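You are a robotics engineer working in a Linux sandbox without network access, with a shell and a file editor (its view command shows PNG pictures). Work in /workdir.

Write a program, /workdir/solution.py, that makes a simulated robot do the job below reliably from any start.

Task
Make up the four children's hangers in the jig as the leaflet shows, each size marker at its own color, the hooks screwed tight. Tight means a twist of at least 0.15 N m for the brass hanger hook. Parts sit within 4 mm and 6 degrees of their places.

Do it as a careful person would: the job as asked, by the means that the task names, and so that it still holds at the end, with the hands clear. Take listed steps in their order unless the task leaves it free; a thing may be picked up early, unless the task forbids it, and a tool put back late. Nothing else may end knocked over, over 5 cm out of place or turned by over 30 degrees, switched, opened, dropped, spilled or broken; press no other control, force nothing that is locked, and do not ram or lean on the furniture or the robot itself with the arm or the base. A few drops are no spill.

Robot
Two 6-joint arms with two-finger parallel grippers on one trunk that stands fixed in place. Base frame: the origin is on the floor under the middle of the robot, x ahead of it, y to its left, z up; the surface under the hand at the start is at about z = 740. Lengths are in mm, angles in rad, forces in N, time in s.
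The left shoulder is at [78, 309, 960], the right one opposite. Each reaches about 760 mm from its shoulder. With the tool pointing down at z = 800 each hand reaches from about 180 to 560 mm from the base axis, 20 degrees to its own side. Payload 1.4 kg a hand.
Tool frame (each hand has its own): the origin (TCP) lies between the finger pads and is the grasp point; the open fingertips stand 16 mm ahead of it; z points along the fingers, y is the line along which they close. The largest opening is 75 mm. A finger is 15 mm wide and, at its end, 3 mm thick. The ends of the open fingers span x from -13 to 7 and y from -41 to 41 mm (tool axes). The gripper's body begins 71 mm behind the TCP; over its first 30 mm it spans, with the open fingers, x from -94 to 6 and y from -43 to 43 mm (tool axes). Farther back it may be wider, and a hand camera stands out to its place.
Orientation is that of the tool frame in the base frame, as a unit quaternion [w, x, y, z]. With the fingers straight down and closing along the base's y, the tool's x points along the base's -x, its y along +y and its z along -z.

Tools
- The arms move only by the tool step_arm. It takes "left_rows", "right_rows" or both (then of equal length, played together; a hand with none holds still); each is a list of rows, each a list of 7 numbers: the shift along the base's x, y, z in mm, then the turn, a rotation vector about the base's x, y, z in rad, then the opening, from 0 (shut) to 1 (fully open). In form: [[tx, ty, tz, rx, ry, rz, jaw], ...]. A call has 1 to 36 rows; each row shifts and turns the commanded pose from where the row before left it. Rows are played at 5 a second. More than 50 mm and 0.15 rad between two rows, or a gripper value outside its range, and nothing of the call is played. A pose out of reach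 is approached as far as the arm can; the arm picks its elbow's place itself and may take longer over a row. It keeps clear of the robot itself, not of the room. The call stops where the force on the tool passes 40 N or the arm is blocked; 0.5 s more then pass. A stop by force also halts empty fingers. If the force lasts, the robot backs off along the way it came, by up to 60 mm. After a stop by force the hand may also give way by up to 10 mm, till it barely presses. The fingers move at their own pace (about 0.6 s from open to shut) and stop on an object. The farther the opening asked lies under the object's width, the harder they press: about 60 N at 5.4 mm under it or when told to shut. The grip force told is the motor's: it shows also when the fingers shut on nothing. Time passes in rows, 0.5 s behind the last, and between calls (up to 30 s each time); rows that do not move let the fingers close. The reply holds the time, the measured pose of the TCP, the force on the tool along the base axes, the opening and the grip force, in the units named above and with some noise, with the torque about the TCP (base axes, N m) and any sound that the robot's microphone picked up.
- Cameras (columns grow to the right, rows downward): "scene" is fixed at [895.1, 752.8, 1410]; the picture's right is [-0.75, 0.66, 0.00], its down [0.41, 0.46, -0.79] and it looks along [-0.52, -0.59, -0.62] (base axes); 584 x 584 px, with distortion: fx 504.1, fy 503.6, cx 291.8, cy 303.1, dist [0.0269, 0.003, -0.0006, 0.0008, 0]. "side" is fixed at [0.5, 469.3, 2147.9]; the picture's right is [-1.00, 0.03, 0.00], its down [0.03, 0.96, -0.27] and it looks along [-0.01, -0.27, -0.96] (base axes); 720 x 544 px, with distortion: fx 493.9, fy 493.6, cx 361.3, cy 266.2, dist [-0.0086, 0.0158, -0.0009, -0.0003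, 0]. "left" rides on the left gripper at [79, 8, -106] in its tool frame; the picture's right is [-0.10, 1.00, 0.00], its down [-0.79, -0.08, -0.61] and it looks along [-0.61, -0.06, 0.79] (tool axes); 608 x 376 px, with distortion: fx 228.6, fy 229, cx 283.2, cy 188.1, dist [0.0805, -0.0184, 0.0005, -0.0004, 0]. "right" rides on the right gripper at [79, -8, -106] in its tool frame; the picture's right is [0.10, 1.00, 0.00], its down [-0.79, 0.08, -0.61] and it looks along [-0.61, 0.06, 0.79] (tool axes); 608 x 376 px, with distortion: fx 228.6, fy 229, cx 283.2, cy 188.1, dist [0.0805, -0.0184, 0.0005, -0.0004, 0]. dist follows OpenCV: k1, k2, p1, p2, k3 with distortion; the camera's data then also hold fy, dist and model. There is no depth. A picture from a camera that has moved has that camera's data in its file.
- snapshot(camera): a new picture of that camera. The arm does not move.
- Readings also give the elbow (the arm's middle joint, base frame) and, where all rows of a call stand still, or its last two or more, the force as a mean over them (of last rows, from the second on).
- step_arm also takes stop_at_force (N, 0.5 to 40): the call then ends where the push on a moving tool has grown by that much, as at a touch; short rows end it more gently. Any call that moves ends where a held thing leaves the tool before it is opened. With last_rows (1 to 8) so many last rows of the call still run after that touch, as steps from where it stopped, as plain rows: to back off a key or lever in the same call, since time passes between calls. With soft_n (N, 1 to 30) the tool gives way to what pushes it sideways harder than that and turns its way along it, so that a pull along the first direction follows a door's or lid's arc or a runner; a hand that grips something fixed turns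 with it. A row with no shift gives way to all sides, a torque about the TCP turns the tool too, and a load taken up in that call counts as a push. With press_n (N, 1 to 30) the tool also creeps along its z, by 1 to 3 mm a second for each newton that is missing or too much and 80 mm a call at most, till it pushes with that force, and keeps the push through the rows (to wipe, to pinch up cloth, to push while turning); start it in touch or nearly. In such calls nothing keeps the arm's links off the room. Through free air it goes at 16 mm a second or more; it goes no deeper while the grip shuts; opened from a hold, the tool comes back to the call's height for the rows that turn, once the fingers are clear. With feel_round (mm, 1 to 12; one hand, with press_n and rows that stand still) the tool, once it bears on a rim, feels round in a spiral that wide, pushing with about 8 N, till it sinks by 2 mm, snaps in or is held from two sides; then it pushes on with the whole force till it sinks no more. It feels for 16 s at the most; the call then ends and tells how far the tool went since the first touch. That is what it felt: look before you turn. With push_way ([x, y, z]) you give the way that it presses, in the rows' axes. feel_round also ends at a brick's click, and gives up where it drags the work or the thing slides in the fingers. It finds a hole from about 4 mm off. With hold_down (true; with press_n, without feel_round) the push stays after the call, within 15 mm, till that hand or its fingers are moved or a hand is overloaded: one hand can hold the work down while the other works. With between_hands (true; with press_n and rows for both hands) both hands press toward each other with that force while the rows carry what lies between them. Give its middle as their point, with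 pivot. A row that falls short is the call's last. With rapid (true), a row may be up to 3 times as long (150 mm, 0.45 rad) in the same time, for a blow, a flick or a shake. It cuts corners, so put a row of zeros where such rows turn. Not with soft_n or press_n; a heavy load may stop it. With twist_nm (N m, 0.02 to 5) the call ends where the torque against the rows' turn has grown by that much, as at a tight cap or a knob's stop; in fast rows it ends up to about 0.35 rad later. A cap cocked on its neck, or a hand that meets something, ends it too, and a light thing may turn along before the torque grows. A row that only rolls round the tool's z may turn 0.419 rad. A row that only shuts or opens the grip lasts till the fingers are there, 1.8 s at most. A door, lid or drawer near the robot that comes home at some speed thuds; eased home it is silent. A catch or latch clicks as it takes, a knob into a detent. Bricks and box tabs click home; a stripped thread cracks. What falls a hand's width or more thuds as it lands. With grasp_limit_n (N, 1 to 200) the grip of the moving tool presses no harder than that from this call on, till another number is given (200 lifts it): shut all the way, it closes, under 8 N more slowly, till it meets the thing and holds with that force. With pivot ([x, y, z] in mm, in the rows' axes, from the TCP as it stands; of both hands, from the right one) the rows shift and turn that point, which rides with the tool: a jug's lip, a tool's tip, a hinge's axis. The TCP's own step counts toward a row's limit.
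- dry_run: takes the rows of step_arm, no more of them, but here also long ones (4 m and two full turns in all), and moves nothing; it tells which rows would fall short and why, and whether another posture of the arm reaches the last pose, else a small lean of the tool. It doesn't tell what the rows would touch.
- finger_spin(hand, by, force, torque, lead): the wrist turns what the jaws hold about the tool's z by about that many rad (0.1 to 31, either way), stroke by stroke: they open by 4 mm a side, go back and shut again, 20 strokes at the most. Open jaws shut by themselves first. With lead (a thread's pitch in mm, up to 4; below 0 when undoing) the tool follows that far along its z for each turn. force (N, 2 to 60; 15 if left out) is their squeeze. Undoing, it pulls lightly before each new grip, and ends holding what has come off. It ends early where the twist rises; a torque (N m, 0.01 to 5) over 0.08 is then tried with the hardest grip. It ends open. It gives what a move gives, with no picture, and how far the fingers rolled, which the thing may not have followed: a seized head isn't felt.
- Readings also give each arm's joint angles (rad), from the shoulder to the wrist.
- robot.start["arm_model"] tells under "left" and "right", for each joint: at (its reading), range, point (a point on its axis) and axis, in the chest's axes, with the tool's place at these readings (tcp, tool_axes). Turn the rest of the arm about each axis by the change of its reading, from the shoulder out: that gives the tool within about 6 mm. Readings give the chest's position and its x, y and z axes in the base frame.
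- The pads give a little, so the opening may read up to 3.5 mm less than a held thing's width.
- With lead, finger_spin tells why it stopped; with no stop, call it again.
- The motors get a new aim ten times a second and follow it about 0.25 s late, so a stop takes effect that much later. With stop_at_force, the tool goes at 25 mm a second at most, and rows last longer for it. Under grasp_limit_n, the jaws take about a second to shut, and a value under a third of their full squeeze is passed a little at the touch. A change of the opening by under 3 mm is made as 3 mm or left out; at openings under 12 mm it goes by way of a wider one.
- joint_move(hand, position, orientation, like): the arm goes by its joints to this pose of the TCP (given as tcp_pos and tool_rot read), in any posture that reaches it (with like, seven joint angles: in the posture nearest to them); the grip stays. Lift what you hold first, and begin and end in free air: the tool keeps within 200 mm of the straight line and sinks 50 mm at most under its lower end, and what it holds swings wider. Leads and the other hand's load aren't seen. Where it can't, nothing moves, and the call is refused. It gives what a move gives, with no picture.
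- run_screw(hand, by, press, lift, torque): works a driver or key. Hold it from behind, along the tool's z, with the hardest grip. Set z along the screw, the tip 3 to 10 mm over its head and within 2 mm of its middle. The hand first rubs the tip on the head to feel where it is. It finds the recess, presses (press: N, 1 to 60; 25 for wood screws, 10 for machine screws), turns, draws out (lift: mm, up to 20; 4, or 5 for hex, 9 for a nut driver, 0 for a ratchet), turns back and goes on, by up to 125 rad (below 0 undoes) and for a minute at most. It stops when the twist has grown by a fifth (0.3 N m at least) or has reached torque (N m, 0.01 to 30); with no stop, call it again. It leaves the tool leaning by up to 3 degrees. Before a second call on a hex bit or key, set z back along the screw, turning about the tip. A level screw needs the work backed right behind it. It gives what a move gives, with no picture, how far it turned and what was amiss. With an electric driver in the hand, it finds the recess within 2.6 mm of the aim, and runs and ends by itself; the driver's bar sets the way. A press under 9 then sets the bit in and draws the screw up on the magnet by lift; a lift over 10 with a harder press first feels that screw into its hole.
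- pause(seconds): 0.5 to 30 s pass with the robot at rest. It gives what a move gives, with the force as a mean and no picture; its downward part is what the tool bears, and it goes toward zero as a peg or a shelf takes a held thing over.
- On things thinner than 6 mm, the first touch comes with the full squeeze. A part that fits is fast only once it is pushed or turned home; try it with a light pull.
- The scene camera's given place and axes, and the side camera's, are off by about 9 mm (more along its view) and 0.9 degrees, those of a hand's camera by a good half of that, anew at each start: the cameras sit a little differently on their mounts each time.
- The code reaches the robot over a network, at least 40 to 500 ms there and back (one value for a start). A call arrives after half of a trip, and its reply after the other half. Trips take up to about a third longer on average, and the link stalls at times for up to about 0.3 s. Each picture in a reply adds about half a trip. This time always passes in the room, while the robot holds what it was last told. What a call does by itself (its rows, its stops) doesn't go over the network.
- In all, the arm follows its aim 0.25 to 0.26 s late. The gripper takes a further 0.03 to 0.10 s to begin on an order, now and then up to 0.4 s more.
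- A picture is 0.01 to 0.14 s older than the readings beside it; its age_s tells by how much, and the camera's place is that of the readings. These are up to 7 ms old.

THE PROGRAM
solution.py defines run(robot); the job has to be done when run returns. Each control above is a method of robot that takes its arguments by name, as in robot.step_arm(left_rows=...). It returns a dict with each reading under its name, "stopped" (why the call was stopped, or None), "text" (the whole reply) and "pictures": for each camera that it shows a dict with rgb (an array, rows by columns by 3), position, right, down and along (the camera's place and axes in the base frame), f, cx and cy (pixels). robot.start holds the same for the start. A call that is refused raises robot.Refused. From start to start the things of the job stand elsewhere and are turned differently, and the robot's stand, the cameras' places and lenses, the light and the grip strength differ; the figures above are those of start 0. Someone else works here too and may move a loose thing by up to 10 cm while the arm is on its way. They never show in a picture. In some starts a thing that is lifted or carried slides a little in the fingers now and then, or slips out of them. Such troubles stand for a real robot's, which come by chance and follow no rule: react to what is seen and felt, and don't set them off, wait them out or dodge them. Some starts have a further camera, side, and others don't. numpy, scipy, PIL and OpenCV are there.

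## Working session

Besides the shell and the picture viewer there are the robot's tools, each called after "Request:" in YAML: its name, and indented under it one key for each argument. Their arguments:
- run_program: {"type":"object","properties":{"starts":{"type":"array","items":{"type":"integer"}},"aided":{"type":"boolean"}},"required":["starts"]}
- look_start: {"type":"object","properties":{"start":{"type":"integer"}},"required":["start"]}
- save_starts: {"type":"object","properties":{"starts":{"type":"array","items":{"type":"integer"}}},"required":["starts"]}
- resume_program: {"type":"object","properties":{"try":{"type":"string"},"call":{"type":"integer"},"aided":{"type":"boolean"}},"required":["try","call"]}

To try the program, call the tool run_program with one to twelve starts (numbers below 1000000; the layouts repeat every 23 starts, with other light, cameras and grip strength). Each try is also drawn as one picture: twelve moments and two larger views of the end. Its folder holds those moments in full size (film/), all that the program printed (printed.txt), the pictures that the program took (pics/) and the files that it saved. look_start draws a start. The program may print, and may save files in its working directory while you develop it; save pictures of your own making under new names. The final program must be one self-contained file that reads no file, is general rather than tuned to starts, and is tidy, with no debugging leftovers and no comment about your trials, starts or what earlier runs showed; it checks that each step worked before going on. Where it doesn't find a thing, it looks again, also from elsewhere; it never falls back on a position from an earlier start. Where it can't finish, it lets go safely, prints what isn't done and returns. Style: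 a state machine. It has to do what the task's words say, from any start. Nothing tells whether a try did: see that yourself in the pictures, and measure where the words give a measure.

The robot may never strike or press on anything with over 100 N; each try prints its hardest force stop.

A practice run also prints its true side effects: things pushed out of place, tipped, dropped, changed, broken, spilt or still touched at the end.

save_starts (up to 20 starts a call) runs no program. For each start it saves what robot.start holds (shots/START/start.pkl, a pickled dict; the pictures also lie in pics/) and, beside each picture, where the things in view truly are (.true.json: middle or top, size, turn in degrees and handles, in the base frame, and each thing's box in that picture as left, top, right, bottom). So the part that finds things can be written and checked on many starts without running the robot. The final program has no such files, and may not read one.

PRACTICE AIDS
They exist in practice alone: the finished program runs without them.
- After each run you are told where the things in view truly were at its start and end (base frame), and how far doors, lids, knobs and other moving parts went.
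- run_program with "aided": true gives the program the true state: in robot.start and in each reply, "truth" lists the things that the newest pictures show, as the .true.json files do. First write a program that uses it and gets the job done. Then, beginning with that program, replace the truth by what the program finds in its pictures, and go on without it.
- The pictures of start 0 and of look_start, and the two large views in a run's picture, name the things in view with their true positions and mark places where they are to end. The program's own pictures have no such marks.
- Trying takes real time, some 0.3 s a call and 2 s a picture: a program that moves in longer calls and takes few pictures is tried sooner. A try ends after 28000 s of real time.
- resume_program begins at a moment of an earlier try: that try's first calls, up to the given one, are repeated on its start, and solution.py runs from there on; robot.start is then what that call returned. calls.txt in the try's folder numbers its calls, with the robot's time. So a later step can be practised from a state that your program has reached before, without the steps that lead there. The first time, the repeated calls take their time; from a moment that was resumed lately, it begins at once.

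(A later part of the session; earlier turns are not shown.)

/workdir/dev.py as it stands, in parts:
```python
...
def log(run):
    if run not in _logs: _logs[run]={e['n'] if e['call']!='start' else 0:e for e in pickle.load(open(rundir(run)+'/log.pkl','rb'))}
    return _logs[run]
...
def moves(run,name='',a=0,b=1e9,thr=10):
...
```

```bash
cd /workdir && sed -n 62,272p src/l_mount.py
```

```text
def look_at_hanger(arm, slot, sides=(-55, 0, 55)):
    return look_round(arm, apply(slot_poses(arm.world, slot)[0], EZ * 70), 185.0, sides)


def hold_over(arm, slot, height, doubtful=False):
    """Bring the held part over its place and measure it there. Gives the pose at which it is to meet that place.

    When in doubt, or when things do not show where they should, the jig and the hanger are measured anew first."""
    world, kind = arm.world, arm.held.kind

    def base():
        return world.fixture("jig") if kind == "body" else world.stack(slot)[0].pose

    for _ in range(3):
        if doubtful:
            back_off(arm, 25.0)
            find_again(arm, "jig")
            if kind != "body" and (measure_hanger(world, slot, look_at_hanger(arm, slot)) < 0.35 or is_askew(world, slot, 8.0, 5.0)):
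                break
        planned = mounting_pose(arm, kind, arm.hold, slot)
        if planned is None:
            break
        local = inverse(base()) @ planned @ arm.hold
        arm.travel(shifted(planned, EZ * height))
        view = look_at_load(arm)
        doubtful = view.seen.get("jig", 1) < 0.25 if kind == "body" else not confirms_hanger(world, slot, view)
        tool = base() @ local @ inverse(arm.hold)
        if not doubtful and apart(tool, planned)[1] < 5 * DEG:
            return tool
    for part in world.stack(slot):
        part.done = False
    raise Setback("the %s cannot be brought to its place" % kind)


def hop_to(arm, tool, hop, height):
    """Stand still over a pose, off it by so much toward the camera and to the side."""
    toward = unit(tool[:3, 0] * (1, 1, 0))
    above = shifted(tool, toward * hop[0] + np.cross(EZ, toward) * hop[1] + EZ * height)
    arm.line(above)
    arm.settle(above, 0.45)


def sink(arm, tool, depth):
    """Aim so far under the pose. Gives how far under it the hand has got."""
    arm.push(EZ * (tool[2, 3] - depth - arm.aim[2, 3]), 3.0, rest=1)
    return tool[2, 3] - arm.tool[2, 3]


def feel_down(arm, tool, depths):
    """Sink to these depths under a pose, one by one, until something bears the hand. Gives how far it has got."""
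    idle = arm.force[2]
    for depth in depths:
        reached = sink(arm, tool, depth)
        trace("   feel", depth, reached, arm.force[2] - idle)
        if depth - reached > min(4.5, 0.8 * depth) or arm.force[2] - idle > 5.0:
            break
    return reached


def lower_into_slot(arm, tool):
    near = shifted(tool, EZ * 4)
    arm.line(near, 5.0)
    arm.settle(near, 0.5, 3)
    depth = sink(arm, tool, 2.0)
    trace("  seated", arm.tool[:3, 3] - tool[:3, 3], arm.force)
    return depth


def seat_body(arm, slot):
    tool = hold_over(arm, slot, 48.0)
    for aside in (0, 2, -2, 4, -4):
        hop_to(arm, tool, (0, aside), 31.0)
        if sink(arm, tool, -18.0) > -22.0:
            lower_into_slot(arm, tool)
            let_go(arm, "jig", slot)
            return back_off(arm, 50.0)
        arm.push(EZ * 13)
    raise Setback("the body does not go into its slot")


def thread_disc(arm, slot):
    """Feel for the stud with the disc's hole, and slide the disc down it. A disc that sticks half way has gone beside it."""
    kind = arm.held.kind
    for again, hops in enumerate((HOPS[:7], HOPS)):
        tool = hold_over(arm, slot, 32.0, again)
        for hop in hops:
            hop_to(arm, tool, hop, 2.5)
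            depth = feel_down(arm, tool, (4.0, 7.0, 11.0, 16.0, STUD_TOP + SHAPES[kind].high[2] - SEATS[kind] - 0.5))
            trace("  hop", np.array(hop), depth, arm.tool[:2, 3] - tool[:2, 3], arm.force)
            if depth > 17.0:
                let_go(arm, "jig", slot, 12.0)
                return back_off(arm)
            sink(arm, tool, -4.0)
            if depth > 7.0:
                break
        sink(arm, tool, -15.0)
    raise Setback("the %s does not go onto the stud" % kind)


def lifts_hanger(arm, slot):
    """Raise the held hook a little and see whether the hanger's discs come along, as they do once the thread has taken."""
    before = arm.look()
    arm.push(EZ * (arm.tool[2, 3] + 11.0 - arm.aim[2, 3]), 4.0, rest=1)
    after = arm.look()
    arm.rig.refresh([before, after])
    before.mask_gripper(3)
    marks = before.visible(*as_one(arm.world.stack(slot)[1:]))
    if len(marks) < 12:
        return False
    points = np.vstack([marks.at + marks.out * offset for offset in (-2.5, -1.2, 1.2, 2.5)])
    colours = before.sample(before.smooth, before.project(points))

    def mismatch(pixels):
        return min(np.abs(after.sample(after.smooth, pixels + shift) - colours).mean() for shift in itertools.product((-2, -1, 0, 1, 2), repeat=2))

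    trace("  lift test", after.tool[2, 3] - before.tool[2, 3], mismatch(before.project(points)), mismatch(after.project(points)))
    return mismatch(before.project(points)) < 0.85 * mismatch(after.project(points))


def start_hook(arm, slot):
    """Set the hook's nut on the stud and turn it until the thread holds it."""
    world = arm.world
    for again, hops in enumerate((HOPS[:7], HOPS[:15])):
        tool = hold_over(arm, slot, 14.0, again)
        tip = apply(tool, arm.hold[:3, 3])
        for hop in hops:
            hop_to(arm, tool, np.array(hop) * 1.3, 3.0)
            depth = feel_down(arm, tool, (5.0, 7.5, 10.0))
            trace("  hop", np.array(hop), depth, apply(arm.tool, arm.hold[:3, 3]) - tip, arm.force)
            if lifts_hanger(arm, slot):
                sink(arm, tool, depth + 2.0)
                angles = itertools.takewhile(lambda a: arm.room(turned_about(arm.aim, tip, turn(-EZ * a))) > 0.1, np.arange(50, 171, 10) * DEG)
                arm.spin(tip, -max(angles, default=40 * DEG), -0.4)
                part = arm.held
                let_go(arm, "jig", slot, 22.0)
                body = world.stack(slot)[0].pose
                return part.put(body @ flat_pose(0, 0, STUD_TOP - 1.5, heading(body[:3, :3].T @ part.pose[:3, 0])))
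        sink(arm, tool, -12.0)
    raise Setback("the hook's thread does not take")


def tighten(arm, point, idle):
    """Turn on in small steps. Tells whether the twist has grown to what is asked."""
    twists = [0.0]
    while len(twists) < 16 and arm.room(turned_about(arm.aim, point, turn(-EZ * 3 * DEG))) > 0.03:
        arm.spin(point, -2.5 * DEG)
        arm.push(np.zeros(3), rest=1)
        twists.append(arm.twist() - idle)
        if np.mean(twists[-2:]) > TWIST:
            break
    trace("   twist", twists, idle)
    return np.mean(twists[-2:]) > TWIST


def screw_hook(arm, slot):
    """Turn the hook home by half turns, gripping its loop anew for each."""
    world, grips = arm.world, list(loop_grips((8,)))
    hook, idle = world.stack(slot)[-1], [0.05]
    for stroke in range(24):
        point = hook.pose[:3, 3]
        frame = flat_pose(*point, heading(hook.pose[:3, 0]))
        frame[:3, 3] += apply(hook.pose, EZ * LOOP_CENTRE) - apply(frame, EZ * LOOP_CENTRE)

        def swing(tool):
            return wrap(heading(-tool[:3, 0]) - arm.bearing(point))

        grip = min(grips, key=lambda g: abs(swing(frame @ g.local) - 12 * DEG))
        tool = frame @ grip.local
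        if apart(arm.aim, tool)[0] > 12:
            arm.jaws(grip.opening)
            arm.travel(shifted(tool, EZ * 25))
        else:
            arm.jaws(53.0)
            arm.push(EZ * 1.5)
            arm.spin(point, swing(tool) - swing(arm.aim))
        arm.line(tool)
        arm.settle(tool, 0.8, 2)
        arm.shut(SQUEEZE["hook"])
        if not 1.8 < arm.opening < WIRE + 2.5:
            raise Setback("the fingers missed the hook's loop")
        stopped = arm.spin(point, -88 * DEG - swing(tool), -1.5, twist_nm=0.2)
        hook.tight = bool(stopped) and tighten(arm, point, np.median(idle))
        turned = swing(arm.tool) - swing(tool)
        trace("  stroke", stroke, round(swing(tool) / DEG), round(turned / DEG), arm.twist(), arm.force, arm.tool[:3, 3] - tool[:3, 3])
        hook.put(hook.pose @ flat_pose(0, 0, turned / (2 * math.pi), turned))
        if hook.tight:
            arm.follow([arm.read], 5.0)
            arm.jaws(grip.opening)
            return back_off(arm, 30.0)
        idle += [] if stopped else [min(0.12, arm.twist())]
    raise Setback("the hook does not get tight")


def measure_on_stud(world, part, views):
    """How far above its seat a ring, marker or hook is; None if the views do not show it on the stud."""
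    body, best = world.stack(part.slot)[0].pose, (0.0, None)
    yaw = heading(body[:3, :3].T @ part.pose[:3, 0])
    yaws = yaw + np.arange(0, 360, 20) * DEG if part.kind == "hook" else [yaw]
    spread = np.array([0.8, 0.8, 3, 2 * DEG, 2 * DEG, 10 * DEG])
    for angle, height in itertools.product(yaws, (0, 4)):
        frame, agreed = fit(part.shape, body @ flat_pose(0, 0, SEATS[part.kind] + height, angle), views, spread, world.solids([part]))
        best = max(best, (agreed or 0, frame), key=lambda result: result[0])
        if best[0] > 0.7:
            break
    trace("  on stud", part.kind, best[0], None if best[1] is None else (inverse(body) @ best[1])[:3, 3] - EZ * SEATS[part.kind])
    if best[0] < 0.35:
        return None
    local = inverse(body) @ best[1]
    part.put(body @ flat_pose(0, 0, local[2, 3], heading(local[:3, 0])))
    return local[2, 3] - SEATS[part.kind]
```

```bash
cd /workdir && cat tr.sh; cat > tmp/k1.py <<'E'
from dev import *
L=log('030_start27')
for n in range(728,733): e=L[n]; print(n,e['call'],e.get('right_joint angles'),e.get('right_tcp_pos'),e.get('stopped'))
moves('030_start34','ring',1)
E
python3 -c "exec(open('tmp/k1.py').read())"; grep -n "== ring" runs/030_start34/trace.txt | cut -d: -f2 | tr '\n' ';'
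```

```text
#!/bin/bash
# tr.sh run from to [exclude regex]
awk -v a=$2 -v b=$3 '$1>=a && $1<=b' runs/$1/trace.txt | grep -v "STATE\|  stock\|stroke\|  drag${4:+\|$4}" | cut -c1-${W:-150}
728 step_arm [0.07, -0.204, 0.0, 1.944, 1.405, 1.534, 0.099] [232.3, -277.7, 996.2] None
729 step_arm [0.391, 1.119, 0.0, 0.707, 0.874, 1.609, 0.696] [590.4, -58.2, 839.5] None
730 snapshot None None None
731 step_arm [0.389, 1.22, 0.0, 0.496, 0.991, 1.431, -0.686] [607.9, -80.1, 840.8] None
732 snapshot None None None
1 cedar ring [412. -85. 752.] -49.0 0
1 cedar ring [ 471. -151.  752.] 4.0 0
1 cedar ring [ 430. -228.  752.] 90.0 0
1 cedar ring [ 419. -288.  752.] 23.0 0
304 cedar ring [412. -86. 794.] -48.0 0
306 cedar ring [370.  30. 888.] 63.0 1
320 cedar ring [371.  32. 823.] 63.0 1
338 cedar ring [ 471. -149.  788.] 4.0 0
340 cedar ring [453. 213. 886.] 40.0 1
391 cedar ring [460. 214. 827.] 22.0 7
420 cedar ring [498. 255. 757.] 142.0 90
447 cedar ring [ 429. -228.  790.] 90.0 0
449 cedar ring [350. -49. 782.] 75.0 0
462 cedar ring [351. -50. 744.] 75.0 0
513 cedar ring [ 419. -289.  790.] 24.0 0
545 cedar ring [400.  89. 886.] 24.0 0
559 cedar ring [400.  90. 823.] 24.0 0
1763 cedar ring [372.  32. 833.] 53.0 0
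2238 cedar ring [378.  96. 822.] 16.0 0
2238 cedar ring [547. 283. 757.] 143.0 90
2238 cedar ring [552. 190. 822.] 71.0 0
2238 cedar ring [437. 126. 822.] -15.0 0
2315 cedar ring [397. 170. 822.] -7.0 0
2315 cedar ring [583. 284. 744.] -170.0 0
2315 cedar ring [593. 189. 822.] 48.0 0
2315 cedar ring [463. 175. 822.] -38.0 0
 290 == ring 3 1; 322 == ring 0 1; 399 == ring 0 2; 424 == ring 0 3; 428 == ring 0 4; 458 == ring 0 5; 496 == ring 2 1; 525 == ring 2 2; 561 == ring 1 1; 565 == ring 1 2; 638 == ring 1 3; 710 == ring 1 4; 785 == ring 1 5; 858 == ring 1 6; 931 == ring 1 7;1003 == ring 1 8;1076 == ring 1 9;1150 == ring 1 10;1225 == ring 1 11;1299 == ring 1 12;1371 == ring 1 13;1445 == ring 1 14;
```

```bash
cd /workdir && W=170 ./tr.sh 030_start34 72 200 "load\|merits\|grasp\|pick\|again\|seated" | head -20; echo ...; W=170 ./tr.sh 030_start34 322 430; W=170 ./tr.sh 030_start34 561 720
```

```text
  72   found ring 0.97 [ 434.5 -228.6 752.6] 0
  72   found ring 0.95 [ 423.3 -288.6 752.6] 0
  72   found ring 0.95 [ 475.8 -151.6 752.6] 0
  72   found ring 0.91 [417.1 -85.5 752.6] 0
  72   found pink 0.93 [ 502.2 -228.8 756.1] 0
  72   found yellow 0.92 [529.3 -63.9 756.1] 0
  72   found green 0.87 [ 502.3 -295.1 756.1] 0
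  72   found blue 0.88 [ 387.6 -143.2 751. ] 29
  72   found hook 0.91 [ 572.6 -163.1 786.8] 0
  72   found hook 0.76 [ 596. -305.8 749. ] 90
  72   found hook 0.67 [ 600.1 -121.5 750.9] 98
  72   found hook 0.58 [ 559.5 -246.3 752.9] 95
  72 survey (pink yellow green blue) 311.00 ({jig:0.76 rack:0.90} {jig:0.89 rack:0.74} {jig:0.88 rack:0.70 mat:0.67} {jig:0.76 rack:0.59 mat:0.72} {jig:0.70 mat:0.73} {ma
  72 body [479. 325. 795.] 0 0.85 | body [477. 365. 795.] 0 0.87 | body [475. 404. 795.] 0 0.82 | body [473. 445. 795.] 0 0.73 | ring [ 434. -229.  753.] 0 0.97 | ring [ 
  72 jig at [511.1 204.5 179.3] [446.1] to ([416. 120. 246.8] [2.2]) edge 311.00
  75 slide left [33. -0.5 50. ] {jig:0.80} [-0. 0. 0. 0. 0. -0.] [94.1 85.6 0. 0. 0. 67.5]
 109 seen jig ({jig:0.85 rack:0.98 mat:0.83} {jig:0.83 rack:1.00 mat:0.76} {jig:0.85 mat:1.00}) [-1.1 0.7 0. 0. 0. -0.1]
 109 jig at [ 418.7 121.3 -113.8] [2.] to None edge 311.00
 109 == body 3 1
 145   hanger 3 0.91 moved [-2.9 0.6 0.5] off [-2.5 -0.3 0.4 -0. -1. -0. ]
...
 322   on stud ring 0.93 [-0.9 0.8 -0.1]
 322   hanger 3 0.90 moved [-0.6 1.4 0.1] off [-3.7 0.8 0.4 -0.6 -1.5 0. ]
 322   on stud ring 0.92 [-0. 0.2 -0.2]
 322 == ring 0 1
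 327 pick left ring [ 475.8 -151.3 752.6] 0 5.50 [ 0.4 -0.4 -0.8] 52.00
 331   again ring 0.97 [-0.9 0.7 -0.2] {mat:0.61}
 336   grasp ring [ 0.1 -0.2 -0.6] 34.60 [ 1.3 -0.6 3. ]
 338   load ring 34.60 ((0.87 [ 1.1 0. 0.3 -0. 1.1 0. ]) (0.91 [-0.7 -0.1 3.1 -0.1 0.5 0.1])) 2
 338    merits (0.96 0.78)
 340   load ring 34.60 ((0.79 [ 0. 0.1 0.2 0. 0.6 -0. ]) (0.87 [-1.6 -0.1 2.7 -0.2 -0.2 0.1])) 2
 340    merits (0.88 0.73)
 340   close 0 0.81 None
 346    feel 4.00 0.43 1.70
 346   hop [0 0] 0.43 [ 1.1 -0.3] [-0.4 -0.1 2.7]
 353    feel 4.00 1.08 6.10
 353   hop [2. 0.] 1.08 [ 0.6 -1. ] [-1.9 0. 4.9]
 358    feel 4.00 0.11 3.90
 358   hop [-2. 0.] 0.11 [ 5.8 -0.5] [-1.3 -1. 4.7]
 362    feel 4.00 0.21 2.50
 362   hop [1. 1.7] 0.21 [ 0.6 -2.2] [-0.5 0.2 2.7]
 369    feel 4.00 0.09 3.90
 369   hop [-1. -1.7] 0.09 [4.8 1.1] [0.8 0.5 3.6]
 376    feel 4.00 0.61 2.60
 376   hop [-1. 1.7] 0.61 [ 5.1 -3. ] [-0.1 -0.8 2.3]
 383    feel 4.00 1.49 3.00
 384    feel 7.00 4.92 1.90
 385    feel 11.00 9.11 2.30
 386    feel 16.00 14.65 1.40
 387    feel 31.90 22.67 13.40
 387   hop [ 1. -1.7] 22.67 [ 7.4 -0.5] [-5.6 -0.5 13.2]
 393   on stud ring 0.10 [ 0. -0.2 4.1]
 393   hanger 0 0.59 moved [ 28.7 -12.5 1.6] off [29.8 0.5 2.3 0.1 8.7 -0. ]
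 393   on stud ring 0.13 [-0.4 0.2 3.6]
 399   found ring 0.86 [466.5 214. 826.7] 7
 399 == ring 0 2
 399 straighten 0 [63.9 0. 39.5] [ 0.2 -0.1 -1. ]
 416   seated [0.1 0.4 0.6] [-1.4 0.8 0.3]
 424   hanger 0 0.94 moved [-0.4 0.5 0.7] off [-0.5 0.3 0.7 -0. -0.2 0.1]
 424 == ring 0 3
 428   found ring 0.46 [506.5 256.8 755. ] 34
 428 == ring 0 4
 561   on stud ring 0.78 [-0.8 -0.8 -0.8]
 561   hanger 2 0.86 moved [-1.1 -0.4 -0.4] off [ 0.4 -1.4 0.1 0.6 0.2 -0.1]
 561   on stud ring 0.78 [-0.2 -0.2 -0.4]
 561 == ring 1 1
 565 == ring 1 2
 577 seen mat ({jig:0.66 rack:0.95 mat:0.72} {mat:0.76} {jig:0.77 mat:0.57}) [0.2 0.1 0. 0. 0. 0. ]
 638 == ring 1 3
 650 seen mat ({mat:0.76} {jig:0.66 rack:0.91 mat:0.73} {jig:0.69 mat:0.77}) [-0. -0. 0. 0. 0. -0.]
 710 == ring 1 4
```

```bash
cd /workdir && cat src/h_parts.py
```

```text
# ======================================================================================
# Finding and measuring parts
# ======================================================================================

FAR_OFF = 680.0  # beyond this x the leaflet may stand, whose drawings look much like parts
BLUR = 0.25  # so many pixels all edges may seem to lie too far out or in
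ANY_POSE = np.array([5, 5, 5, 12 * DEG, 12 * DEG, 12 * DEG])
SAME_LEVEL = np.array([5, 5, 0.3, 0.5 * DEG, 0.5 * DEG, 6 * DEG])
WIDE_SPANS = (10, 7, 4, 3, 2, 2)


def fit(shape, frame, views, spread, screens=(), spans=(3, 2.5, 2, 2), axes=np.eye(3)):
    """Lay a shape on the edges in the views; spread is how far it may shift and turn along these axes.

    Gives its pose and the share of its edges that agree, which is None where too little of it shows."""
    total, spread, judged = np.zeros(7), np.r_[spread, BLUR], []
    for span in spans:
        centre = apply(frame, shape.middle)
        basis, sureness, pull, judged = twists_at(centre, axes), np.diag(spread ** -2.0), -total / spread ** 2, []
        for view in views:
            marks = view.visible(shape, frame, screens)
            if len(marks) >= 8:
                errors, slopes, weights = view.match(marks, span)
                errors, slopes = errors + total[6], np.c_[twist_slopes(marks, slopes) @ basis, np.ones(len(marks))]
                sureness += slopes.T * weights @ slopes / 0.7 ** 2
                pull -= slopes.T * weights @ errors / 0.7 ** 2
                judged.append((errors, weights))
        step = np.linalg.solve(sureness, pull)
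        total += step
        frame = shifted(turned_about(frame, centre, turn(axes @ step[3:6])), axes @ step[:3])
    return frame, agreement(*np.hstack(judged)) if judged else None


def best_fit(shape, frame, views, spread, screens, spans):
    """The better of a near and a wide search for a shape's edges."""
    results = [fit(shape, frame, views, spread, screens, some) for some in (spans, WIDE_SPANS)]
    return max(((found, agreed or 0.0) for found, agreed in results), key=lambda result: result[1])


class Hunt:
    """A search by colour and edges for one kind of part in some views."""

    def __init__(self, world, kind, views, but=()):
        self.world, self.kind, self.shape, self.screens = world, kind, SHAPES[kind], world.solids(but)
        self.maps = {view: world.likeness(view, kind) for view in views}
        self.open = {view: ~view.blind for view in views}
        self.random = np.random.default_rng(0)
        self.rule_out(STRIP, world.fixture("jig"))
        for part in world.standing():
            if part not in but and math.dist(HUES[part.kind], HUES[kind]) < 0.45:
                self.rule_out(*part.solid)

    def rule_out(self, shape, frame):
        for view, free in self.open.items():
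            free &= ~view.cover(shape, inverse(view.camera) @ frame, 1)

    def nearest_views(self, point):
        """Up to four views that show the point from near by, and from different sides where there is a choice."""
        around = point + 12 * np.vstack([np.eye(3), -np.eye(3)])
        rest, chosen = [view for view in self.maps if view.locate(around)[1].mean() > 0.6], []
        while rest and len(chosen) < 4:
            chosen.append(min(rest, key=lambda v: norm(v.eye - point) + sum(max(0, 90 - norm(v.eye - c.eye)) for c in chosen)))
            rest.remove(chosen[-1])
        return chosen

    def merit(self, views, positions, rotations, blur):
        """For each trial pose, how much of the shape falls on its colour."""
        points = positions[:, None] + (self.shape.core - self.shape.middle) @ rotations.transpose(0, 2, 1)
        hits, count = 0.0, 0.0
        for view in views:
            pixels, shown = view.locate(points)
            image = np.dstack([cv2.GaussianBlur(self.maps[view] * self.open[view], (0, 0), blur), np.float32(self.open[view])])
            values = view.sample(image, pixels) * shown[..., None]
            hits, count = hits + values[..., 0].sum(1), count + values[..., 1].sum(1)
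        return hits / np.maximum(count, 0.7 * len(self.shape.core) * len(views))

    def climb(self, views, positions, rotations):
        """The best pose to be reached from these trials, and its merit."""
        shift, swing = 4.0, 10 * DEG
        for blur in (2.0, 1.6, 1.2, 0.9, 0.7):
            best = np.argsort(-self.merit(views, positions, rotations, blur))[:12]
            picks = np.r_[best, self.random.choice(best, 350)]
            steps = self.random.normal(size=(len(picks), 6)) * (np.arange(len(picks)) >= len(best))[:, None]
            positions = positions[picks] + steps[:, :3] * shift
            rotations = Rotation.from_rotvec(steps[:, 3:] * swing).as_matrix() @ rotations[picks]
            shift, swing = 0.6 * shift, 0.65 * swing
        merit = self.merit(views, positions, rotations, 0.5)
        return pose(positions[merit.argmax()], rotations[merit.argmax()]) @ pose(-self.shape.middle), merit.max()

    def trials(self, view, pixels, tilt, count=1500):
        """Poses with about this tilt in which the part might rest and show at these pixels."""
        random = self.random
        angles = np.c_[random.uniform(0, 2 * math.pi, count), random.normal(tilt, 6 * DEG, count), random.normal(0, 8 * DEG, count)]
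        rotations = Rotation.from_euler("ZXZ", angles).as_matrix()
        core = (self.shape.core - self.shape.middle) @ rotations.transpose(0, 2, 1)
        raised = np.where(random.random(count) < 0.85, random.uniform(1, 12, count), random.uniform(12, 70, count))
        spot = core[np.arange(count), random.integers(core.shape[1], size=count)] * (0.5 if self.kind in DISCS else 1.0)
        heights = TABLE + raised + spot[:, 2] - core[..., 2].min(1)
        return view.on_level(pixels[random.integers(len(pixels), size=count)], heights) - spot, rotations

    def blobs(self):
        """Patches of the colour over the table that nothing known explains, the likeliest first."""
        found, usual = [], LOOKS_AS_LARGE_AS[self.kind]
        for view, likeness in self.maps.items():
            count, labels, stats, centres = cv2.connectedComponentsWithStats(np.uint8((likeness > 0.4) & self.open[view]))
            for label, place in zip(range(1, count), view.on_level(centres, TABLE + 12)[1:]):
                sight = place - view.eye
                area = stats[label, cv2.CC_STAT_AREA] * (sight @ view.camera[:3, 2]) ** 3 / norm(sight) / view.focal.prod()
                if 200 < place[0] < 850 and -480 < place[1] < 800 and norm(sight) < 560 and 0.2 * usual < area < 6 * usual:
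                    rank = abs(math.log(area / usual)) + norm(sight) / 200 - likeness[labels == label].mean()
                    found.append((rank, view, place, np.argwhere(labels == label)[:, ::-1]))
        return [blob[1:] for blob in sorted(found, key=lambda blob: blob[0])]

    def judge(self, views, frame, spans=(3, 2.5, 2, 2)):
        """A grade from 0 to 1 for how well edges and colours bear a pose out, and the fitted pose."""
        frame, agreed = fit(self.shape, frame, views, ANY_POSE if len(views) > 1 else SAME_LEVEL, self.screens, spans)
        merit = self.merit(views, apply(frame, self.shape.middle)[None], frame[None, :3, :3], 0.5)[0]
        solids = [(self.shape, frame)]
        rests = self.world.headroom(solids, -5.0) > -5 and (self.world.headroom(solids, 5.0) < 7 or gap(solids, self.screens, 5.0) < 5)
        return rests * (agreed or 0.0) * min(1.0, 0.2 + merit / 0.7), frame

    def measure(self, frame):
        """The best grade and pose near this one; a disc is tried at other tilts too."""
        centre = apply(frame, self.shape.middle)
        views = self.nearest_views(centre)
        if not views:
            return 0.0, frame
        results = [self.judge(views, frame)]
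        if self.kind in DISCS and len(views) > 1 and (results[0][0] < 0.8 or tilt_of(frame) > 5 * DEG):
            tilts = (22,) if self.kind == "ring" else (30, 60, 90)
            axes = [np.eye(3)] + [turn(level(k * math.pi / 3) * t * DEG) for t in tilts for k in range(3 if t == 90 else 6)]
            rough = [self.judge(views[:3], pose(centre, rotation), (3, 2)) for rotation in axes]
            results += [self.judge(views, start) for _, start in [rough[0]] + sorted(rough[1:], key=lambda r: -r[0])[:2]]
        return max(results, key=lambda result: result[0] + 0.03 * abs(result[1][2, 2]) * (self.kind in DISCS))

    def find(self, wanted):
        """Grades and poses of up to so many parts that are not yet known."""
        found, failed = [], []
        for view, place, pixels in self.blobs():
            while sum(grade > SURE for grade, _ in found) < wanted and len(failed) < 6 + 3 * wanted:
                pixels = pixels[self.open[view][pixels[:, 1], pixels[:, 0]]]
                if len(pixels) < 14 or sum(norm(place - other) < 25 for other in failed) > 1:
                    break
                views = [view] + [other for other in self.nearest_views(place) if other is not view][:3]
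                tilts = (0,) if self.kind in DISCS else (0, math.pi / 2, -math.pi / 2)
                climbs = [self.climb(views, *self.trials(view, pixels, tilt)) for tilt in tilts]
                enough = max(0.25, 0.75 * max(merit for _, merit in climbs))
                grade, frame = max([(0.0, None)] + [self.measure(frame) for frame, merit in climbs if merit > enough], key=lambda r: r[0])
                if grade < PLAUSIBLE or grade < SURE and frame[0, 3] > FAR_OFF:
                    failed.append(place)
                    break
                found.append((grade, frame))
                self.rule_out(self.shape, frame)
        return sorted(found, key=lambda result: -result[0])[:wanted]


def home_of(kind):
    return "rack" if kind == "body" else "mat"


def at_rest(world, kind, frame):
    """A pose with what is known of how things rest: a body or a disc that is nearly square on the ground is so."""
    if kind == "body" and tilt_of(frame) < 6 * DEG and abs(frame[2, 3] - world.ground(frame[:3, 3])) < 5:
        return shifted(frame, EZ * (world.ground(frame[:3, 3]) - frame[2, 3]))
    if kind not in DISCS:
        return frame
    if frame[2, 2] < 0:
        frame = frame @ pose(rotation=turn(EX * math.pi))
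    height = world.ground(frame[:3, 3]) + SHAPES[kind].high[2]
    if tilt_of(frame) < 9 * DEG and abs(frame[2, 3] - height) < 3.5:
        return pose((*frame[:2, 3], height))
    return frame


def take_stock(world, views, kinds=tuple(COUNTS), near=None):
    """Measure the loose parts in these views (near a point) anew, drop those that are gone, and seek missing ones of these kinds."""
    for kind, total in COUNTS.items():
        for part in world.loose(kind):
            showing = [view for view in views if view.shows_well(*part.solid)]
            if showing and (near is None or norm(part.at - near) < 90):
                grade, frame = Hunt(world, kind, showing, [part]).measure(part.pose)
                trace("  stock", kind, round(grade, 2), part.at, apply(frame, part.shape.middle) - part.at, round(tilt_of(frame) / DEG))
                if grade < PLAUSIBLE:
                    world.lose(part)
                else:
                    part.grade = grade
                    part.put(at_rest(world, kind, frame))
        own = [part for part in world.parts if part.kind == kind]
        missing = total - (world.sure_of(kind) if kind in kinds else len(own))
        for grade, frame in Hunt(world, kind, views).find(missing) if missing > 0 and views else []:
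            own.append(world.add(kind, home_of(kind), at_rest(world, kind, frame), grade))
            trace("  found", kind, round(grade, 2), own[-1].at, round(tilt_of(own[-1].pose) / DEG))
        for part in sorted(own, key=lambda part: -part.grade)[total:]:
            world.parts.remove(part)
```

```bash
cd /workdir && grep "SETBACK" runs/030_start39/trace.txt | cut -c1-150; cat > tmp/k1.py <<'E'
from dev import *
moves('030_start39','ring',2,1000)
E
python3 -c "exec(open('tmp/k1.py').read())"; cat tmp/h2.py | head -20
```

```text
 420 SETBACK the ring cannot be brought to its place (thread_disc hold_over)
 462 SETBACK the body slipped out of the fingers (pick back_off follow send check_load)
 708 SETBACK the fingers missed the hanger (<genexpr> straighten)
 725 SETBACK the fingers missed the hanger (<genexpr> straighten)
2016 SETBACK the hook slipped out of the fingers (hand_over travel follow send check_load)
328 cedar ring [ 436. -134.  789.] 78.0 0
330 cedar ring [396.  63. 885.] 88.0 0
340 cedar ring [396.  64. 823.] 88.0 1
359 cedar ring [ 424. -200.  788.] 86.0 0
361 cedar ring [465. 249. 884.] 141.0 1
410 cedar ring [394. 180. 884.] 121.0 27
412 cedar ring [389. 145. 883.] 171.0 27
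414 cedar ring [427. 195. 884.] 66.0 27
424 cedar ring [390. -23. 787.] 124.0 2
436 cedar ring [391. -22. 744.] 124.0 0
547 cedar ring [461. 250. 823.] 148.0 0
568 cedar ring [553. -72. 790.] -122.0 0
570 cedar ring [415. 125. 885.] -127.0 2
620 cedar ring [416. 130. 827.] -129.0 5
754 cedar ring [392. 135. 821.] -127.0 20
775 cedar ring [ 617. -342.  779.] 146.0 0
818 cedar ring [137. 133.  63.] -165.0 90
from dev import *
def hist(r,near,a=0,b=1e9):
    last=None; prev=None
    for n,e in log(r).items():
        for t in e.get('truth') or []:
            if t['name']=='hanger body' and norm(np.array(t['centre'][:2])-near)<22 and a<=n<=b:
                s=(t['centre'],t['tilt'])
                if s!=last: print('  ',prev,'->',n,e['call'],s)
                last=s; prev=n
if __name__=='__main__':
    hist('023_start20',(312,124),100,760)
    r='023_start20'
    for n in range(318,346):
        e=log(r)[n]
        if e['call']=='step_arm':
            h='left' if 'left_rows' in e['kw'] else 'right'; print(n,h,len(e['kw'][h+'_rows']),e[h+'_tcp_pos'],e[h+'_ft_force'],e[h+'_opening'])
```

```bash
cd /workdir && W=150 ./tr.sh 030_start39 345 830 "merits\|  feel\|again\|seen jig\|seated"
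```

```text
 347 pick left ring [ 428.5 -197.7 752.6] 0 5.50 [ 0.3 -0.5 -0.8] 52.00
 357   grasp ring [-0.2 -0.4 -0.4] 33.50 [-1. 0.9 1.2]
 359   load ring 33.50 ((0.81 [ 0.1 0.1 0.2 -0.1 0.9 0.1]) (0.88 [-1.7 0.1 2.9 -0.3 0.4 0.2])) 2
 361   load ring 33.50 ((0.85 [ 0. 0. 0.1 0. 0.6 -0. ]) (0.88 [-1.4 0. 2.2 0.1 0.1 -0.1])) 2
 361   close 3 0.88 None
 368   hop [0 0] 1.40 [ 4.4 -0.3] [-2.5 -1.1 7.8]
 372   hop [2. 0.] 0.54 [-0.1 -0.3] [-0.2 0.5 4.5]
 379   hop [-2. 0.] 0.42 [ 4.1 -0.5] [-0.9 -0.1 3.9]
 385   hop [1. 1.7] 0.23 [ 2.2 -2.5] [-0.1 1.5 4.3]
 392   hop [-1. -1.7] 0.31 [ 5.2 -0.1] [-0.5 0. 4.5]
 398   hop [-1. 1.7] 0.52 [ 3.7 -1.6] [0. 0. 2.7]
 405   hop [ 1. -1.7] 0.53 [1.4 1.1] [-1.5 -0.1 3. ]
 420   hanger 3 0.86 moved [18.6 -6.1 0.9] off [19.2 0.8 1.4 -0.1 8.1 0. ]
 420 SETBACK the ring cannot be brought to its place (thread_disc hold_over)
 422 set down ring [385.9 -17.5 756.3] [ 0.6 -0.2 -0.8] 0
 424   load ring 33.20 ((0.83 [-0.2 0. 0.1 0. -0.3 -0. ]) (0.88 [-2.1 -0.1 2.8 0.2 -1.5 -0.1])) 2
 440 == body 3 2
 446   hanger 3 0.86 moved [ 2. -0.8 -0.2] off [21.4 0.7 1.2 -0.1 8.7 -0.1]
 446 == body 3 3
 450 pick left body [480.3 247.7 804.4] 9 1.00 [-0. 0. -1.] 28.00
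 461   grasp body [-1.1 0.6 -1.5] 10.20 [-1.8 0.2 0.3]
 462 SETBACK the body slipped out of the fingers (pick back_off follow send check_load)
 476 == body 3 4
 480 pick left body [481.5 246.7 804.6] 9 1.00 [-0. 0. -1.] 28.00
 490   grasp body [-0.3 0.2 -1.5] 10.20 [ 0.3 -0.4 -0.1]
 492   load body 10.20 ((0.84 [-0.6 0.9 -0.1 -0.9 -0.5 -0.5]) (0.99 [ 0.3 1.2 -2.5 -1.2 -0.4 -0.7])) 2
 494   load body 10.20 ((0.90 [-0.2 0.3 -0.1 -0.4 -0.3 -0. ]) (0.96 [ 1.4 0.5 -3.1 -0.3 0.3 -0.1])) 2
 513   hanger 3 0.87 moved [-1.4 1.4 0.3] off [-1.5 0.3 0.4 -0.1 -0.3 -0.2]
 513 == ring 3 2
 517 pick left ring [395.8 -20.3 744.6] 0 0.00 [ 0. 0. -1.] 52.00
 529   grasp ring [ 0.7 -0.3 0. ] 34.50 [ 0.2 0.1 -0.1]
 531   load ring 34.50 ((0.91 [-0.9 0.1 0.2 -0.1 0.8 0. ]) (0.92 [-1.7 0.1 1.4 -0.6 0.2 0. ])) 2
 533   load ring 34.50 ((0.89 [ 0.1 0. 0.2 -0. 0. 0. ]) (0.93 [-0.9 -0. 1.6 -0.2 -1.8 -0. ])) 2
 533   close 3 0.78 None
 543   hop [0 0] 30.44 [-0.4 0.6] [-0.4 -0.5 -0.3]
 549   on stud ring 0.72 [-0.1 -0.7 -0.2]
 549   hanger 3 0.84 moved [-0.6 -0.6 -0. ] off [-1.9 -0.4 0.4 0.3 -0.5 0.1]
 549   on stud ring 0.73 [ 0. -0.1 -0.3]
 549 == ring 1 1
 554 pick left ring [557.9 -70.4 752.6] 0 5.50 [ 0.6 -0.1 -0.8] 52.00
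 566   grasp ring [ 0.3 -0. -0.5] 33.20 [ 3.2 -2.5 0.7]
 568   load ring 33.20 ((0.86 [ 0.7 -0. 0.2 -0.1 1.3 0. ]) (0.97 [-1.1 -0. 3. -0.2 0.7 0.2])) 2
 570   load ring 33.20 ((0.81 [-0.1 0. 0.1 -0.1 0.3 0.1]) (0.91 [-2.3 0.1 3.4 -0.3 -0.8 0.2])) 2
 570   close 1 0.66 None
 577   hop [0 0] 1.25 [ 5.2 -2.3] [-1.6 0.5 8. ]
 583   hop [2. 0.] 1.20 [ 3.6 -2.3] [-0.7 0.2 5.3]
 589   hop [-2. 0.] 0.38 [ 4.6 -1.4] [-0.8 0.2 3.5]
 596   hop [1. 1.7] 0.50 [ 1. -1.9] [-0.2 0.4 2.9]
 600   hop [-1. -1.7] 0.67 [4.3 0.7] [-0.1 0.2 2.2]
 605   hop [-1. 1.7] 0.59 [ 2.9 -3.2] [-0.1 0.3 1.8]
 616   hop [ 1. -1.7] 29.52 [-1.1 2.2] [-5.1 1.4 10.6]
 622   on stud ring 0.31 [0.6 0.9 0.4]
 622   hanger 1 0.50 moved [ 25.9 -10.1 0.2] off [25.1 -0.8 0.9 0.3 9.5 -0.1]
 622   on stud ring 0.15 [-0.1 0.2 4.2]
 635 seen mat ({jig:0.62 rack:0.98 mat:0.82} {mat:0.83} {jig:0.81 mat:0.73}) [0.1 0.1 0. 0. 0. 0. ]
 697 == ring 1 2
 697 straighten 1 [-80.5 0. 35.5] [-0.2 0.1 -1. ]
 708 SETBACK the fingers missed the hanger (<genexpr> straighten)
 716 == ring 1 3
 716 straighten 1 [-80.5 0. 35.5] [-0.2 0.1 -1. ]
 725 SETBACK the fingers missed the hanger (<genexpr> straighten)
 733 == ring 1 4
 733 straighten 1 [-80.5 0. 35.5] [-0.2 0.1 -1. ]
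 758   hanger 1 0.70 moved [ 5.6 -2.1 1.3] off [ 6. -0. 1.3 0.1 2.5 0.1]
 758 == ring 1 5
 763 pick right ring [ 622.9 -339. 744.6] 0 4.00 [ 0.3 0. -0.9] 52.00
 773   grasp ring [-0.2 0.2 -0.5] 33.50 [1.2 1.2 1. ]
 775   load ring 33.50 ((0.96 [ 0.9 -0. 0.3 0. 0.9 -0. ]) (0.98 [-0.7 0. 2.7 -0. -0.1 0. ])) 2
 775 set down ring [389. -21.4 758.4] [ 0.3 0.1 -0.9] 0
 777   load ring 33.50 ((0.93 [-0.1 -0. 0.1 -0.1 0.1 0. ]) (0.94 [-1. 0.1 1.5 -0.4 -0.7 0.1])) 2
 784 == ring 1 6
 789 pick left ring [396. -20.4 744.6] 0 0.00 [ 0. 0. -1.] 52.00
 800   grasp ring [ 0.5 -0. 0.3] 34.00 [ 2.7 -2. 2.2]
 802   load ring 34.00 ((0.80 [ 0.7 0.1 0.3 0. 1. -0. ]) (0.86 [-0.5 0.1 2.4 0.3 0.4 -0. ])) 2
 804   load ring 34.00 ((0.63 [-0.1 -0. 0.2 -0.1 0.5 0. ]) (0.85 [-1.3 -0.1 2.3 -0.6 -0.5 0. ])) 2
 804   close 1 0.55 None
 814   hop [0 0] 29.49 [-0.6 0.3] [-0.6 1.2 0.3]
 816 SOUND heard: thud
 820   on stud ring 0.86 [-0.3 -1. -0.8]
 820   hanger 1 0.85 moved [-0.7 -1. -0.3] off [ 5.7 -1.1 1. 0.7 2.3 -0.4]
 820   on stud ring 0.86 [-0.1 -0.2 -0.5]
 820 == ring 2 1
```

```bash
cd /workdir && ls && wc -l src/* && cat build.sh && cat ed.py && cat tr.sh
```

```text
__pycache__
build.sh
dev.py
ed.py
exp
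lib0.py
mock.py
pics
replay.py
runs
shots
solution.py
src
start0
tmp
tr.sh
   189 src/a_geom.py
   199 src/b_shape.py
   133 src/c_models.py
   162 src/d_pic.py
   210 src/e_rig.py
   252 src/f_arm.py
   235 src/g_world.py
   196 src/h_parts.py
   312 src/i_grips.py
   290 src/j_skills.py
   126 src/k_jig.py
   298 src/l_mount.py
   310 src/m_job.py
  2912 total
#!/bin/bash
# build.sh final          -> solution.py without any debugging
# build.sh ['python line'] -> development build, with the line appended
cd /workdir
if [ "$1" = final ]; then cat src/*.py | grep -v '^ *trace(' > solution.py; else (cat src/*.py exp/rec.py; echo "$1") > solution.py; fi
python3 -m py_compile solution.py
def sub(f,a,b,n=1):
    p='/workdir/src/'+f if '/' not in f else f
    import glob; p=glob.glob(p+'*')[0]; s=open(p).read(); assert s.count(a)>=1 and (n==0 or s.count(a)==n),(f,a,s.count(a)); open(p,'w').write(s.replace(a,b))
#!/bin/bash
# tr.sh run from to [exclude regex]
awk -v a=$2 -v b=$3 '$1>=a && $1<=b' runs/$1/trace.txt | grep -v "STATE\|  stock\|stroke\|  drag${4:+\|$4}" | cut -c1-${W:-150}
```

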